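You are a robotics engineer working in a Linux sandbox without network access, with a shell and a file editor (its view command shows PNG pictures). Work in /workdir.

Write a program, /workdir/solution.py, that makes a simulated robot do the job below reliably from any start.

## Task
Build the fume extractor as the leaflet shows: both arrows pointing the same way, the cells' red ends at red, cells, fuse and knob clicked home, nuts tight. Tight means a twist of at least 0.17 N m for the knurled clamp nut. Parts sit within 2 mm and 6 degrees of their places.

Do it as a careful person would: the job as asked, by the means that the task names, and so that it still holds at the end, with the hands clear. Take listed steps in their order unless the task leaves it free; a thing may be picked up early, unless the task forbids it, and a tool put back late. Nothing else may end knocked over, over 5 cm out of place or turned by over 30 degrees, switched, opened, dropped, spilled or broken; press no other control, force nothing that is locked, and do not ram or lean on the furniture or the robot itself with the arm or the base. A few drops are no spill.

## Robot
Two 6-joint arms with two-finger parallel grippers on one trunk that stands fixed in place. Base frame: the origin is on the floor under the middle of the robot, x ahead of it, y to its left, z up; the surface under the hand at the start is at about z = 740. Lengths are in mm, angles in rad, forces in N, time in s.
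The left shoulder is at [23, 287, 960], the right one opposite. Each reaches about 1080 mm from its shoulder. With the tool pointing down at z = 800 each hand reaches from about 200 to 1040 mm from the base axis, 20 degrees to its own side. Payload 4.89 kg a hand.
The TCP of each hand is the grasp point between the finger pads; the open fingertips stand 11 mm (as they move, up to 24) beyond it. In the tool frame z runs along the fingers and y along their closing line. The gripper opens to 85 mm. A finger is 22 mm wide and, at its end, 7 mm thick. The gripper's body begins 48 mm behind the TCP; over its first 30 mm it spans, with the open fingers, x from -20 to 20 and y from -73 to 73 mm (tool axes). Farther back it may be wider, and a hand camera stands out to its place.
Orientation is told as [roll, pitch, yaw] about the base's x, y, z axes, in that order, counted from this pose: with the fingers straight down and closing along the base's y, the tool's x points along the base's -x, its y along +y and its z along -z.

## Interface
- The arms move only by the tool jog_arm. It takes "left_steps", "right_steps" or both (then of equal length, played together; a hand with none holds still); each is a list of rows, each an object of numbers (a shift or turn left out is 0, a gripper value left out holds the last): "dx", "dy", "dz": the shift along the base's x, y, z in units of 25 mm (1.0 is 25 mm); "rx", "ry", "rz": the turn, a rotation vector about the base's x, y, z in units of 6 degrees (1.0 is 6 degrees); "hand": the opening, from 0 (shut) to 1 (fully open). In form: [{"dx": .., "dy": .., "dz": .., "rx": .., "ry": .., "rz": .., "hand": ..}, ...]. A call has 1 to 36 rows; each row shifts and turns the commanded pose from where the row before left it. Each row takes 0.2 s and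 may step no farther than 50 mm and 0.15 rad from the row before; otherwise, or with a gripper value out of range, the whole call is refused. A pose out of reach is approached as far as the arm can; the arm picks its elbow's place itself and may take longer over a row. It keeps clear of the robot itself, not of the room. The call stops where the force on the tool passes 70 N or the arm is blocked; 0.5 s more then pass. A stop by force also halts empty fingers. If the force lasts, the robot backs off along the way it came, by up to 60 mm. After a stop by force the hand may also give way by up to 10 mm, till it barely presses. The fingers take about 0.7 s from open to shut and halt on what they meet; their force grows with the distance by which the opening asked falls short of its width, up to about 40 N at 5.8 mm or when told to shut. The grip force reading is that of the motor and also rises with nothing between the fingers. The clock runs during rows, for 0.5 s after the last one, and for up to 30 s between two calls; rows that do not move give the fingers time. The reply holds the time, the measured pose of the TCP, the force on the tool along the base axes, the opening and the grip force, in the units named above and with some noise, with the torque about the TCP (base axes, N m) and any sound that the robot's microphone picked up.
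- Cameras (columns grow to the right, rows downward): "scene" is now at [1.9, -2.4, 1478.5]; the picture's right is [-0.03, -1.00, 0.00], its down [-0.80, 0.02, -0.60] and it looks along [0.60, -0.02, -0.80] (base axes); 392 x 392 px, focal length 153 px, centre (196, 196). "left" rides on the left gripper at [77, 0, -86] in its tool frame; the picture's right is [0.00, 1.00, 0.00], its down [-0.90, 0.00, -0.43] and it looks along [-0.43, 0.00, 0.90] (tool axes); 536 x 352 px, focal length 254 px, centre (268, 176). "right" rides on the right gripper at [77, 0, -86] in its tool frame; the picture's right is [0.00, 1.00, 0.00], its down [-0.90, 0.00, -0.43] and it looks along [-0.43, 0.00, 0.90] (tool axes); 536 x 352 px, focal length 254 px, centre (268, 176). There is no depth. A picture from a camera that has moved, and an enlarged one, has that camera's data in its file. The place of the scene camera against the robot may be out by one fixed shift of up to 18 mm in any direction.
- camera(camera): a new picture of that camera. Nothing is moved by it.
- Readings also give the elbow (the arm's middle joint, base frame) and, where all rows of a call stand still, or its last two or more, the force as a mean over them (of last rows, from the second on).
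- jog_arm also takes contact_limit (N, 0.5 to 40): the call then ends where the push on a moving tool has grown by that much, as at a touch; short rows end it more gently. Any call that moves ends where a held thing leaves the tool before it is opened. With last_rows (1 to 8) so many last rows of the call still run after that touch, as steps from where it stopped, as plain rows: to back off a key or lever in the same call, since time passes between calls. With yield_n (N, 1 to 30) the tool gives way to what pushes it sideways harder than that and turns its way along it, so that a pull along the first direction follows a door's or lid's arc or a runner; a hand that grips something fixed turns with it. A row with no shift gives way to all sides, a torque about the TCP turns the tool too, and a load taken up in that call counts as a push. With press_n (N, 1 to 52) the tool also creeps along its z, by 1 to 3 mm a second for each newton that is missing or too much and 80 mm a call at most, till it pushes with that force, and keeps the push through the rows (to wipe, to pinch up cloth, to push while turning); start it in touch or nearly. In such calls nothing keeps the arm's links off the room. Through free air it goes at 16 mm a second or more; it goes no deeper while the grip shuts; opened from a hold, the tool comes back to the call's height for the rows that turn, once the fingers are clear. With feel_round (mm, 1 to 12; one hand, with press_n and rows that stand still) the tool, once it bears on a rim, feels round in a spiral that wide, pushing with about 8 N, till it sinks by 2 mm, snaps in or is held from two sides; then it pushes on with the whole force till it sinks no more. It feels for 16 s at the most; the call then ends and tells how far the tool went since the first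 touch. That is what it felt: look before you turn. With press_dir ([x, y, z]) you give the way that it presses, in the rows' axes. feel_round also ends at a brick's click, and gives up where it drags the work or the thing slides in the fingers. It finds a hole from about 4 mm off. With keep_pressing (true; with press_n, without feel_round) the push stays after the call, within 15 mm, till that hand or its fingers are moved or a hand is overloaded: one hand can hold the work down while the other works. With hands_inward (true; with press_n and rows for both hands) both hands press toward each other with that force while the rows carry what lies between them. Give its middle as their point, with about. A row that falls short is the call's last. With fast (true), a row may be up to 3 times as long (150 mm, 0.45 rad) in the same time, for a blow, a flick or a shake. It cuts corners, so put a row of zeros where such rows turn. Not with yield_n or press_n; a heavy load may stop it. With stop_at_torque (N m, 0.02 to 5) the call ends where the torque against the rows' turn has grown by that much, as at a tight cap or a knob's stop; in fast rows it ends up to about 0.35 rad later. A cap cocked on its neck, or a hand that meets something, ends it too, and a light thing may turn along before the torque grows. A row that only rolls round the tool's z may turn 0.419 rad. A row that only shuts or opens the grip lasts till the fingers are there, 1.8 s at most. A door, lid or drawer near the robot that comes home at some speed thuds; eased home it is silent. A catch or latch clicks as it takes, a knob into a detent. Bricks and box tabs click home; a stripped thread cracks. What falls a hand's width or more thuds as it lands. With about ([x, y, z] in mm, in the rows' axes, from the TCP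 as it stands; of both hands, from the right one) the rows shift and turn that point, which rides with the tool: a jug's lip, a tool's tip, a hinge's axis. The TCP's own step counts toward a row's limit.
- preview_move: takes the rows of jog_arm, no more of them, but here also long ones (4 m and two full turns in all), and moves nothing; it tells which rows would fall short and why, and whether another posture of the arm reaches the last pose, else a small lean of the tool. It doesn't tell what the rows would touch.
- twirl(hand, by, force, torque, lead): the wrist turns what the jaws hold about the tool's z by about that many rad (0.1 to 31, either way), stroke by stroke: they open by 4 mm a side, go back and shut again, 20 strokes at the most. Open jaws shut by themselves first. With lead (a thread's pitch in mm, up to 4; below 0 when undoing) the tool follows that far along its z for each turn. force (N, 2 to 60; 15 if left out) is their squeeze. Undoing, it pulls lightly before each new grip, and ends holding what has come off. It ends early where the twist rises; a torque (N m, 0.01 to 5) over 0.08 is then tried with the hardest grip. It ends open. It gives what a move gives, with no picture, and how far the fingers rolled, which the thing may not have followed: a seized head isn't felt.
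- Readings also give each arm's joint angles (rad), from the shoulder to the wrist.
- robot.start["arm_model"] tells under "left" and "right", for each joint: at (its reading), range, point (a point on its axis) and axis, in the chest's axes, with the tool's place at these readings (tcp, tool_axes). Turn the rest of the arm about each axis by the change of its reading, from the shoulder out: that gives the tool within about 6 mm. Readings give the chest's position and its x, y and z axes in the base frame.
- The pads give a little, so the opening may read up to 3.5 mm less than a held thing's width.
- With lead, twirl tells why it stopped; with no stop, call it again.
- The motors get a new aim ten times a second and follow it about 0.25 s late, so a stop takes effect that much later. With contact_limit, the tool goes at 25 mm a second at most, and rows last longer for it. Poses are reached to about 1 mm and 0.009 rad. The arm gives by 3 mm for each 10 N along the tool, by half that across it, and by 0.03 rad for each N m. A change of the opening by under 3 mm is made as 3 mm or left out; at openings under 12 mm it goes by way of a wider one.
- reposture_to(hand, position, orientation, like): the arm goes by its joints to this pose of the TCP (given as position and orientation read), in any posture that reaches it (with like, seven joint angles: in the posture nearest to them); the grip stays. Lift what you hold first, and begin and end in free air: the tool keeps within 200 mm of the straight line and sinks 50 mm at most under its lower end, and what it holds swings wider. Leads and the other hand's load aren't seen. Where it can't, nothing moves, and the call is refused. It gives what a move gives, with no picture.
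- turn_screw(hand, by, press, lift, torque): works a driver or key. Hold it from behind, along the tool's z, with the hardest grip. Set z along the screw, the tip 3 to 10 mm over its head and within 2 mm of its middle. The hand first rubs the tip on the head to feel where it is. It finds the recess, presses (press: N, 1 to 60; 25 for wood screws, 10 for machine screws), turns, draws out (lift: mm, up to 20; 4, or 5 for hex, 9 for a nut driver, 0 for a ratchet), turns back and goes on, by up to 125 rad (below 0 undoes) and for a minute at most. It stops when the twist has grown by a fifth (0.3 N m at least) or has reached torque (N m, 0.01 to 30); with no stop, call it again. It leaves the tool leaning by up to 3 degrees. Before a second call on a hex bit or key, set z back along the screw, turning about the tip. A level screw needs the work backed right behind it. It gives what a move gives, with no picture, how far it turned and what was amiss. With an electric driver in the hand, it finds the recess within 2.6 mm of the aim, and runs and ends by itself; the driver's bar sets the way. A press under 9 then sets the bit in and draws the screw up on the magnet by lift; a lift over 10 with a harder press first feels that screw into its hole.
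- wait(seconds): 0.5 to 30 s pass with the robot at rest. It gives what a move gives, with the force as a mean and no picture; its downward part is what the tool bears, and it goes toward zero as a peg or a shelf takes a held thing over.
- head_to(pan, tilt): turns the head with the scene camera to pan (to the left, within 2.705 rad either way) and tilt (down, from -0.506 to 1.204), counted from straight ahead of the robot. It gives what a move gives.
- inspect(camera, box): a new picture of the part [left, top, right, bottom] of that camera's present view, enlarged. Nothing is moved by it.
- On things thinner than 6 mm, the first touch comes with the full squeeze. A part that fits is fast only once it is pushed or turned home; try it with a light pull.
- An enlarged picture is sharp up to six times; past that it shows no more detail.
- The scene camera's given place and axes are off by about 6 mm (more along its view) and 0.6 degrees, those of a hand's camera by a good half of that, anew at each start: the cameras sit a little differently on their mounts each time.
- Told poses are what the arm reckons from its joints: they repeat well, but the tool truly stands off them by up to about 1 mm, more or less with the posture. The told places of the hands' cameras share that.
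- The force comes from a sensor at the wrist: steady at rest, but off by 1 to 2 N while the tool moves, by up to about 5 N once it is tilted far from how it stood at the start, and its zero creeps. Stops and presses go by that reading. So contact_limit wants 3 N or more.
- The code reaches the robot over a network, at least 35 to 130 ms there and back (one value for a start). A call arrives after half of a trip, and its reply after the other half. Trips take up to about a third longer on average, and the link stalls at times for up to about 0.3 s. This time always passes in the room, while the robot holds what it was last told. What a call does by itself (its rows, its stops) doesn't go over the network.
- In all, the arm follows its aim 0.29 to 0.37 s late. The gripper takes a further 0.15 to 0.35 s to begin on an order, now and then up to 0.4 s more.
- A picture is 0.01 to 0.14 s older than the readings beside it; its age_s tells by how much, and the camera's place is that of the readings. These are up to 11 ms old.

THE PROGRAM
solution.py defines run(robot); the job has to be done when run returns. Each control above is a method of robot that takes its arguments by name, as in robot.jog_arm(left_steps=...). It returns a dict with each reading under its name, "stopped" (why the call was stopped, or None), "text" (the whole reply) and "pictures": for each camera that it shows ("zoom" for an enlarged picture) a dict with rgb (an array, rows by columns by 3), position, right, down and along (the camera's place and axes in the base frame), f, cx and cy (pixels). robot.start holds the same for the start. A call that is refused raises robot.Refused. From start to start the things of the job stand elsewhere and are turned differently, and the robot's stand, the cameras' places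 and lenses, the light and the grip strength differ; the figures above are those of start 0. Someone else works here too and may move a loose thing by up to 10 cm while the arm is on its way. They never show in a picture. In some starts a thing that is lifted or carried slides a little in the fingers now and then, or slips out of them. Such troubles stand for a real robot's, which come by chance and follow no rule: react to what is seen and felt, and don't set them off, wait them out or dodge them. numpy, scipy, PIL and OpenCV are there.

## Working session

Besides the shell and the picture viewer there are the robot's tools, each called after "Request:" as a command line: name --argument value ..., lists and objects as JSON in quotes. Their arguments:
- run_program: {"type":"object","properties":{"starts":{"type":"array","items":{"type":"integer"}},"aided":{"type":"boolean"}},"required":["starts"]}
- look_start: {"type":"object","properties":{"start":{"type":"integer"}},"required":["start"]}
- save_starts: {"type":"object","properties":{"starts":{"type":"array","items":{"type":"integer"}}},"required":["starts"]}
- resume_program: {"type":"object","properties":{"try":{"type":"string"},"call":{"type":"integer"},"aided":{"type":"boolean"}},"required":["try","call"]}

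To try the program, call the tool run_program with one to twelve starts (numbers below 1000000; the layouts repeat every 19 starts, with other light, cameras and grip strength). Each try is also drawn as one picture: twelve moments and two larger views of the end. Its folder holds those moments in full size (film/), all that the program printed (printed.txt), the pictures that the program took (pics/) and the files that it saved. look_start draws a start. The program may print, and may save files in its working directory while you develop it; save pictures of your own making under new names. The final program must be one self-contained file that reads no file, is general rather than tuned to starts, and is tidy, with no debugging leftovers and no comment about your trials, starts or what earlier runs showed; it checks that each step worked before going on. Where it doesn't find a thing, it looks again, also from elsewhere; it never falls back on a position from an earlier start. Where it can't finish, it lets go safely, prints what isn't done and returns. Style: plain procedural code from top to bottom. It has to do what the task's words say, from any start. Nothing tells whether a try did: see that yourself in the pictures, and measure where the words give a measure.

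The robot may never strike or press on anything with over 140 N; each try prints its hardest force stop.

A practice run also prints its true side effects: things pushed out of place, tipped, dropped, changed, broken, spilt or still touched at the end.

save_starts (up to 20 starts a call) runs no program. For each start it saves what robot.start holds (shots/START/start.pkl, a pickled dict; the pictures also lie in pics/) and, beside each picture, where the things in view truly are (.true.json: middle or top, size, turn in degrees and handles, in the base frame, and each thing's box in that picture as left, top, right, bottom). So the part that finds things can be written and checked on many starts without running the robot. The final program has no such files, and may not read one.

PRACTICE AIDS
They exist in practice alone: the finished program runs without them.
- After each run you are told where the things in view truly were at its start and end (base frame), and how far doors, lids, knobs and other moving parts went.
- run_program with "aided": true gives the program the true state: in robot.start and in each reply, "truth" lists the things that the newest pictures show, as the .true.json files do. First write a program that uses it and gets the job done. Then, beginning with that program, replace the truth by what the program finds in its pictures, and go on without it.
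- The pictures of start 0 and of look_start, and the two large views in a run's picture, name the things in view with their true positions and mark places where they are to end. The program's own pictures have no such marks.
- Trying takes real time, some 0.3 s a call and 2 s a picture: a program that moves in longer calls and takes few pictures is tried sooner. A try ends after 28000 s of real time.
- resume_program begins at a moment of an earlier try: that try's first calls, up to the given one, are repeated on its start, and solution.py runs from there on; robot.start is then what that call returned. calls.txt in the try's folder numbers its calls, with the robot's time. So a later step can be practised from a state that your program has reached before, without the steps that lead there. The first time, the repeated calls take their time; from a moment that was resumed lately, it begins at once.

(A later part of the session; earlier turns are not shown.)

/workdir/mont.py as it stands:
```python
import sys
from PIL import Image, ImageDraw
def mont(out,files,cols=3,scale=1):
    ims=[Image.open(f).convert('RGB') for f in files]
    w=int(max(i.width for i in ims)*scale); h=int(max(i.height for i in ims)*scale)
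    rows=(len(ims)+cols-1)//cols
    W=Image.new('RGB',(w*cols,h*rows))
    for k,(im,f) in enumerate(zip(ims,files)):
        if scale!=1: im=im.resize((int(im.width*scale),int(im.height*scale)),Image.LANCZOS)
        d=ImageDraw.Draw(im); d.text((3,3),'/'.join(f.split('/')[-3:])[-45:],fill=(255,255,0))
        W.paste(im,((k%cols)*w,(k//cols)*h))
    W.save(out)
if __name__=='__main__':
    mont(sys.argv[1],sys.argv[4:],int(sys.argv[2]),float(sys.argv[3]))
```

```bash
cd /workdir && f() { sed 's/[a-z]* joints allow a turn about the tool.s z of: \[[^]]*\]//; s/np.float64//g' | cut -c1-300; }; sed -n '/===== pleated/,/===== carbon/p' runs/011_start6/log.txt | f; sed -n '/===== guard1/,$p' runs/011_start6/log.txt | f | grep -v "settle\|housing" | tail -32;  sed -n '/===== fuse/,/===== knob/p' runs/011_start1/log.txt | f; grep -h -o "stopped in row.*" runs/011_start*/log.txt | cut -c15- | sort | uniq -c | sort -rn | head -3; sed -n '/===== nut0/,$p' runs/011_start7/log.txt | f | tail -14
```

```text
[ 174.8 c123] ===== pleated
[ 179.0 c124]    jog_arm 14  l p=[ 85.1 159.  135.2] o=[  0.  -15.1  -0.2] F=[-0.9, -0.9, 0.3] M=[0.12, -0.1, 0.04] w=18.0 g=0.0 
[ 182.6 c126]    jog_arm 14  l p=[113.8 188.4 135.6] o=[  0.4 -15.1 -90.1] F=[0.3, 0.5, -0.5] M=[-0.08, 0.02, -0.02] w=18.0 g=0.1 
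[ 182.6 c127] recognise pleated filter sup 0.90 col 0.92 n 448 at [111.74 160.34  29.38] up [ 0. -0.  1.] o031_r_pleated_filter.jpg
[ 182.6 c127] plan pleated filter 0.3s ((9.0), 'left', 0, (3.1), 0, 26)
[ 185.7 c128]    jog_arm 4  l p=[112.2 160.3  97.5] o=[ -0.2   0.  -90. ] F=[0.2, 0.4, 0.0] M=[-0.06, 0.05, 0.02] w=26.0 g=0.0 
[ 185.7 c129] settle pleated filter sup 0.98 col 1.00 n 164 moved [ 0.08 -0.32 -0.23 -0.15  0.   -0.16] o032_pleated_filter.jpg
[ 186.7 c130]    jog_arm 1  l p=[111.5 159.2  91.4] o=[ -0.2   0.  -89.9] F=[0.1, 0.1, -0.1] M=[-0.02, 0.02, 0.02] w=26.0 g=0.1 
[ 188.3 c131]    jog_arm 5 {'contact_limit': 6} l p=[111.  160.6  77.8] o=[ -0.2   0.  -90.4] F=[-0.3, -0.2, -0.1] M=[0.02, -0.04, 0.02] w=26.0 g=0.0 
[ 189.8 c132]    jog_arm 1  l p=[110.9 160.6  77.9] o=[ -0.2   0.  -90.4] F=[-0.3, -0.4, 0.0] M=[0.05, 0.0, 0.02] w=13.9 g=40.9 
[ 191.1 c133]    jog_arm 4  l p=[111.4 160.1  99.6] o=[ -0.2   0.  -90.4] F=[-0.4, -0.3, -0.1] M=[0.04, -0.06, -0.01] w=0.0 g=32.9  | stopped in row 4 (left hand): the held thing left the tool; the commanded pose is now the measured one
[ 191.1 c133] pleated take failed
[ 191.1 c133] ===== carbon
[ 340.4 c256] ===== cover
[ 344.5 c257]    jog_arm 13  l p=[-291.1  515.3  290.4] o=[-0.2 -0.4  0. ] F=[-0.1, 0.5, -0.2] M=[-0.06, -0.02, 0.0] w=10.8 g=0.0 
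[ 347.8 c258]    jog_arm 13  r p=[ -23.  -229.2  185.1] o=[ -0.2 -14.9  -0.2] F=[0.1, 0.4, -2.0] M=[-0.08, -0.07, -0.03] w=85.2 g=0.0 
[ 351.5 c260]    jog_arm 14  r p=[  56.1 -151.4  185.5] o=[  0.1 -15.1 -90. ] F=[-0.6, 0.8, -0.6] M=[-0.11, -0.11, 0.01] w=85.2 g=0.0 
[ 351.5 c261] recognise cover sup 0.72 col 1.00 n 909 at [  56.67 -228.4    12.62] up [-0.    0.16  0.99] o059_r_cover.jpg
[ 351.5 c261] plan cover 0.3s ((6.8), 'right', 0, (4.2), 0, 24)
[ 355.0 c262]    jog_arm 6  r p=[  57.4 -235.1   50.3] o=[  0.1   9.1 -76.7] F=[-0.6, -0.2, -0.6] M=[0.02, -0.07, 0.0] w=24.5 g=0.0 
[ 356.0 c264]    jog_arm 1  r p=[  57.2 -234.1   44.3] o=[  0.1   9.1 -77.2] F=[-0.7, -0.7, -0.9] M=[0.08, -0.11, -0.01] w=24.5 g=0.0 
[ 357.7 c265]    jog_arm 5 {'contact_limit': 6} r p=[  56.5 -232.2   30.6] o=[ -0.5   9.1 -76.7] F=[-0.2, -0.2, -0.7] M=[0.02, -0.03, 0.0] w=24.5 g=0.1 
[ 359.2 c266]    jog_arm 1  r p=[  56.5 -232.2   30.5] o=[ -0.4   9.7 -76.8] F=[-0.3, -0.2, -0.2] M=[0.05, -0.04, -0.01] w=12.1 g=41.3 
[ 360.7 c267]    jog_arm 4  r p=[  56.5 -232.2   52.6] o=[ -0.4   9.6 -76.7] F=[-0.8, 0.0, -1.2] M=[-0.03, -0.1, -0.02] w=12.1 g=40.7 
[ 360.7 c268] put 2.7002881552951976 0 24
[ 362.2 c269]    jog_arm 3  r p=[  56.5 -232.   128.1] o=[ -0.4   9.6 -76.7] F=[-1.0, 0.1, -1.8] M=[-0.03, -0.13, -0.03] w=12.1 g=40.7 
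[ 367.1 c270]    jog_arm 21  r p=[ 32.   -1.8 128.7] o=[-0.3  0.4 90. ] F=[-0.7, 0.5, -1.9] M=[-0.1, -0.13, -0.01] w=12.1 g=40.5 
[ 368.4 c271]    jog_arm 3  r p=[ 32.    0.2 114.4] o=[-0.9  0.8 89.9] F=[-0.9, 0.2, -1.6] M=[-0.06, -0.13, -0.01] w=12.1 g=40.9 
[ 370.3 c274]    jog_arm 5  r p=[ 31.9  -1.2 108.6] o=[-0.3 -0.5 90.3] F=[-1.3, -0.3, -1.4] M=[-0.08, -0.17, -0.02] w=12.1 g=40.7 
[ 372.2 c277]    jog_arm 5  r p=[ 32.1  -0.7 108.9] o=[-0.4  0.4 90.2] F=[-1.0, -0.1, -1.4] M=[-0.05, -0.15, -0.04] w=12.1 g=40.7 
[ 374.1 c280]    jog_arm 5  r p=[ 31.5   0.5 109.8] o=[-0.3  2.3 90.2] F=[-0.9, 0.0, -1.2] M=[-0.01, -0.13, 0.01] w=12.1 g=40.9 
[ 376.0 c283]    jog_arm 5  r p=[ 32.8   3.  111.5] o=[ 0.1  6.6 90. ] F=[-1.2, 0.1, 2.8] M=[0.17, -0.15, 0.04] w=12.1 g=40.7 
[ 377.9 c286]    jog_arm 5  r p=[ 32.    2.4 110.8] o=[ 0.5  6.1 89.6] F=[0.2, 1.2, 4.4] M=[0.34, -0.24, -0.03] w=12.1 g=40.7 
[ 377.9 c286] cover
[ 379.4 c287]    jog_arm 15 {'contact_limit': 4} r p=[ 32.2   2.2 109.3] o=[ 0.5  6.5 89.7] F=[-0.8, 1.2, -1.4] M=[-0.07, -0.11, 0.03] w=12.1 g=41.1  | stopped in row 5 (right hand): the force on the tool changed by as much as was asked; the commanded pose now lies on the row's line, as far along as
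[ 379.4 c287]   lower -2 stopped True h 10.99
[ 381.3 c289]    jog_arm 6 {'press_n': 5, 'press_dir': [0, 0, -1]} r p=[ 32.6   2.9 109. ] o=[ 0.6  6.3 89.7] F=[-0.5, 0.0, 4.7] M=[0.27, -0.21, -0.02] w=12.1 g=41.3 
[ 381.3 c289]   press 5 10.28 [-0.5, 0.0, 4.7] []
[ 383.1 c291]    jog_arm 1  r p=[ 32.7   2.9 108.9] o=[ 0.6  6.2 89.7] F=[-0.6, 0.8, -0.8] M=[-0.11, -0.09, 0.01] w=23.9 g=0.0 
[ 384.4 c292]    jog_arm 3  r p=[ 32.3   3.6 119.5] o=[ 0.9  6.9 89.7] F=[-0.5, 0.9, -1.3] M=[-0.15, -0.08, -0.01] w=23.9 g=0.0 
[ 388.1 c293]    jog_arm 14  r p=[-47.3  -0.2 250.2] o=[ -0.2 -15.    0.1] F=[0.1, 0.1, -1.7] M=[-0.02, -0.04, -0.04] w=23.9 g=0.1 
[ 391.8 c295]    jog_arm 14  r p=[ 31.6  79.4 250.5] o=[  0.3 -15.  -90.4] F=[-0.8, 0.8, -1.0] M=[-0.13, -0.13, 0.0] w=23.9 g=0.1 
[ 391.8 c297] recognise cover sup 0.70 col 0.99 n 794 at [32.93  0.62 77.49] up [ 0. -0.  1.] o069_r_cover.jpg
[ 391.8 c297]   review cover 0.7 [-0.11 -0.28  0.48 -0.37 -0.05 -0.37]
[ 391.8 c297] time 391.8 566.8650372028351
[  56.1 c48] ===== fuse
[  83.7 c49]    jog_arm 11  l p=[-202.   -90.7   63.4] o=[  0.  -15.1  -0.1] F=[1.1, 0.1, -0.6] M=[-0.02, 0.13, -0.04] w=85.1 g=0.0 
[  87.4 c51]    jog_arm 14  l p=[-197.9  -85.9   64.2] o=[  0.  -15.  -89.9] F=[1.0, 0.9, -0.6] M=[-0.14, 0.14, -0.07] w=85.1 g=0.1 
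[  87.4 c52] recognise fuse sup 0.00 col 0.00 n 335 at [-205.71  -91.77   -3.84] up [0.16 0.07 0.99] o014_r_fuse.jpg
[  87.4 c52] plan fuse 0.4s ((6.1), 'left', 0, (3.4), 0, 17)
[  92.5 c53]    jog_arm 14  l p=[-202.   -98.5   39.4] o=[8.9 4.4 0.1] F=[0.3, 0.0, 0.3] M=[-0.01, 0.06, 0.06] w=17.6 g=0.0 
[  92.5 c54] settle fuse sup 0.00 col 0.00 n 115 moved [ 0.  0.  0. -0.  0.  0.] o015_fuse.jpg
[  93.5 c55]    jog_arm 1  l p=[-203.1  -98.2   32.9] o=[8.9 4.  0. ] F=[-0.2, -0.7, 0.3] M=[0.09, -0.01, 0.04] w=17.6 g=0.1 
[  95.2 c56]    jog_arm 5 {'contact_limit': 6} l p=[-204.1  -95.1   20.8] o=[8.9 3.9 0. ] F=[-0.1, 0.0, 0.1] M=[0.0, 0.0, 0.05] w=17.6 g=0.1 
[  96.7 c57]    jog_arm 1  l p=[-204.3  -95.1   20.8] o=[9.3 3.9 0.5] F=[-0.1, -0.3, 0.4] M=[0.03, 0.0, 0.04] w=0.0 g=32.3 
[  98.2 c58]    jog_arm 1  l p=[-204.3  -95.1   20.8] o=[9.3 3.9 0.5] F=[-0.2, 0.0, 0.4] M=[0.0, -0.01, 0.04] w=16.8 g=0.1 
[  99.2 c59]    jog_arm 2  l p=[-203.3  -97.8   34.4] o=[9.3 3.9 0.5] F=[-0.6, -0.5, -0.4] M=[0.07, -0.05, 0.01] w=16.8 g=0.1 
[  99.2 c59] fuse take failed
[  99.2 c59] ===== knob
      3  6 (left hand): the force on the tool changed by as much as was asked; the commanded pose now lies on the row's line, as far along as the tool got
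      2  7 (left hand): the force on the tool changed by as much as was asked; the commanded pose now lies on the row's line, as far along as the tool got
      2  16 (left hand): the force on the tool changed by as much as was asked; the commanded pose now lies on the row's line, as far along as the tool got
[ 326.2 c248]   press 5 4.15 [-0.7, -0.9, 4.9] []
[ 326.2 c249] settle nut sup 0.77 col 1.00 n 91 moved [-0.01  0.08 -0.27  1.23 -0.02  0.06] o071_nut.jpg
[ 367.8 c250]    twirl 0 {'by': 12, 'torque': 0.22, 'lead': 0.8} r p=[ -8.4 -57.9 102.3] o=[   0.3   -0.2 -117.7] F=[-0.1, -0.3, 0.7] M=[0.04, -0.04, -0.01] w=34.5 g=0.2 fingers rolled: 12.008 | strokes: 5
[ 367.8 c250]   twirl 2.79 ['head pan, tilt: [-0.052, 0.906]', 'fingers rolled: 12.008', 'strokes: 5']
[ 417.7 c251]    twirl 0 {'by': 12, 'torque': 0.22, 'lead': 0.8} r p=[ -7.9 -58.1 101.7] o=[ -0.6  -0.3 -84.9] F=[0.0, 0.4, 0.4] M=[-0.06, -0.02, 0.01] w=34.5 g=0.0 fingers rolled: 12.008 | strokes: 5
[ 417.7 c251]   twirl 2.19 ['head pan, tilt: [-0.052, 0.906]', 'fingers rolled: 12.008', 'strokes: 5']
[ 418.6 c252]    jog_arm 1  r p=[ -7.9 -58.1 101.7] o=[ -0.6  -0.3 -84.9] F=[0.0, 0.3, 0.7] M=[-0.05, -0.03, 0.0] w=34.5 g=0.1 
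[ 419.8 c253]    jog_arm 3  r p=[ -8.  -58.2 115.1] o=[ -0.6  -0.3 -84.9] F=[-0.1, 0.1, -0.2] M=[0.0, -0.01, -0.01] w=34.5 g=0.0 
[ 423.4 c254]    jog_arm 13  r p=[-14.1 -58.5 153.9] o=[  0.1 -15.3   0. ] F=[-0.8, 0.2, 0.7] M=[0.0, -0.06, -0.01] w=34.5 g=0.1 
[ 427.1 c256]    jog_arm 14  r p=[ -7.3 -50.2 153.2] o=[ -0.1 -14.9 -90. ] F=[-0.7, -0.3, 1.2] M=[0.06, -0.11, 0.03] w=34.5 g=0.0 
[ 427.1 c258] housing 0.75 [ 0.28  0.1   0.21  0.36 -0.08 -0.12]
[ 427.1 c258] recognise nut sup 0.96 col 1.00 n 332 at [ -7.83 -57.81  79.15] up [-0. -0.  1.] o072_r_nut.jpg
[ 427.1 c258]   review nut 0.96 [ 0.44  0.11  1.41 -0.1   0.16 12.69]
[ 427.1 c258] time 427.1 661.0989837646484
```

```bash
cd /workdir && grep "settle cover" runs/011_start6/log.txt | cut -c1-150; python3 mont.py /tmp/m1.png 3 0.66 runs/011_start6/o06[1-8]_cover.jpg runs/011_start7/o*_nut.jpg
```

```text
[ 355.0 c263] settle cover sup 0.84 col 1.00 n 294 moved [-0.41 -0.2  -0.53 -0.1   0.07 -0.05] o060_cover.jpg
[ 360.7 c268] settle cover sup 0.87 col 1.00 n 249 moved [ 0.06  0.   -0.14 -0.   -0.02  0.2 ] o061_cover.jpg
[ 368.4 c273] settle cover sup 0.39 col 0.64 n 251 moved [ 0.11 -0.42  0.24  1.08 -0.22 -0.13] o062_cover.jpg
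[ 370.3 c276] settle cover sup 0.44 col 0.67 n 249 moved [-0.13 -0.12 -0.48 -0.86  0.09  0.06] o063_cover.jpg
[ 372.2 c279] settle cover sup 0.47 col 0.64 n 249 moved [ 0.09 -0.18 -0.16 -1.95  0.09  0.03] o064_cover.jpg
[ 374.1 c282] settle cover sup 0.49 col 0.69 n 196 moved [ 0.01 -0.15 -0.26 -4.7   0.57  0.23] o065_cover.jpg
[ 376.0 c285] settle cover sup 0.51 col 0.73 n 205 moved [-0.07 -0.1  -0.33  0.22  0.28 -0.03] o066_cover.jpg
[ 379.4 c288] settle cover sup 0.54 col 0.67 n 205 moved [-0.17 -0.42 -0.45 -1.21  0.36  0.12] o067_cover.jpg
[ 381.3 c290] settle cover sup 0.85 col 1.00 n 64 moved [-0.47  3.04  1.06  5.4   0.36  0.15] o068_cover.jpg
```

View /tmp/m1.png

```text
read_image /tmp/m1.png failed: ret.returncode=1, ret.stderr=b'convert: the picture is 4773x2436 pixels; each side may be at most 4096\n'
```

```bash
cd /workdir && python3 mont.py /tmp/m1.png 3 0.62 runs/011_start6/o06[1256]_cover.jpg $(ls runs/011_start7/o*[0-9]_nut.jpg | tail -3) runs/011_start0/o018_fuse.jpg runs/011_start0/o029_knob.jpg runs/011_start0/o040_cell.jpg runs/011_start6/o05[45]*.jpg
```

```text
(no output)
```

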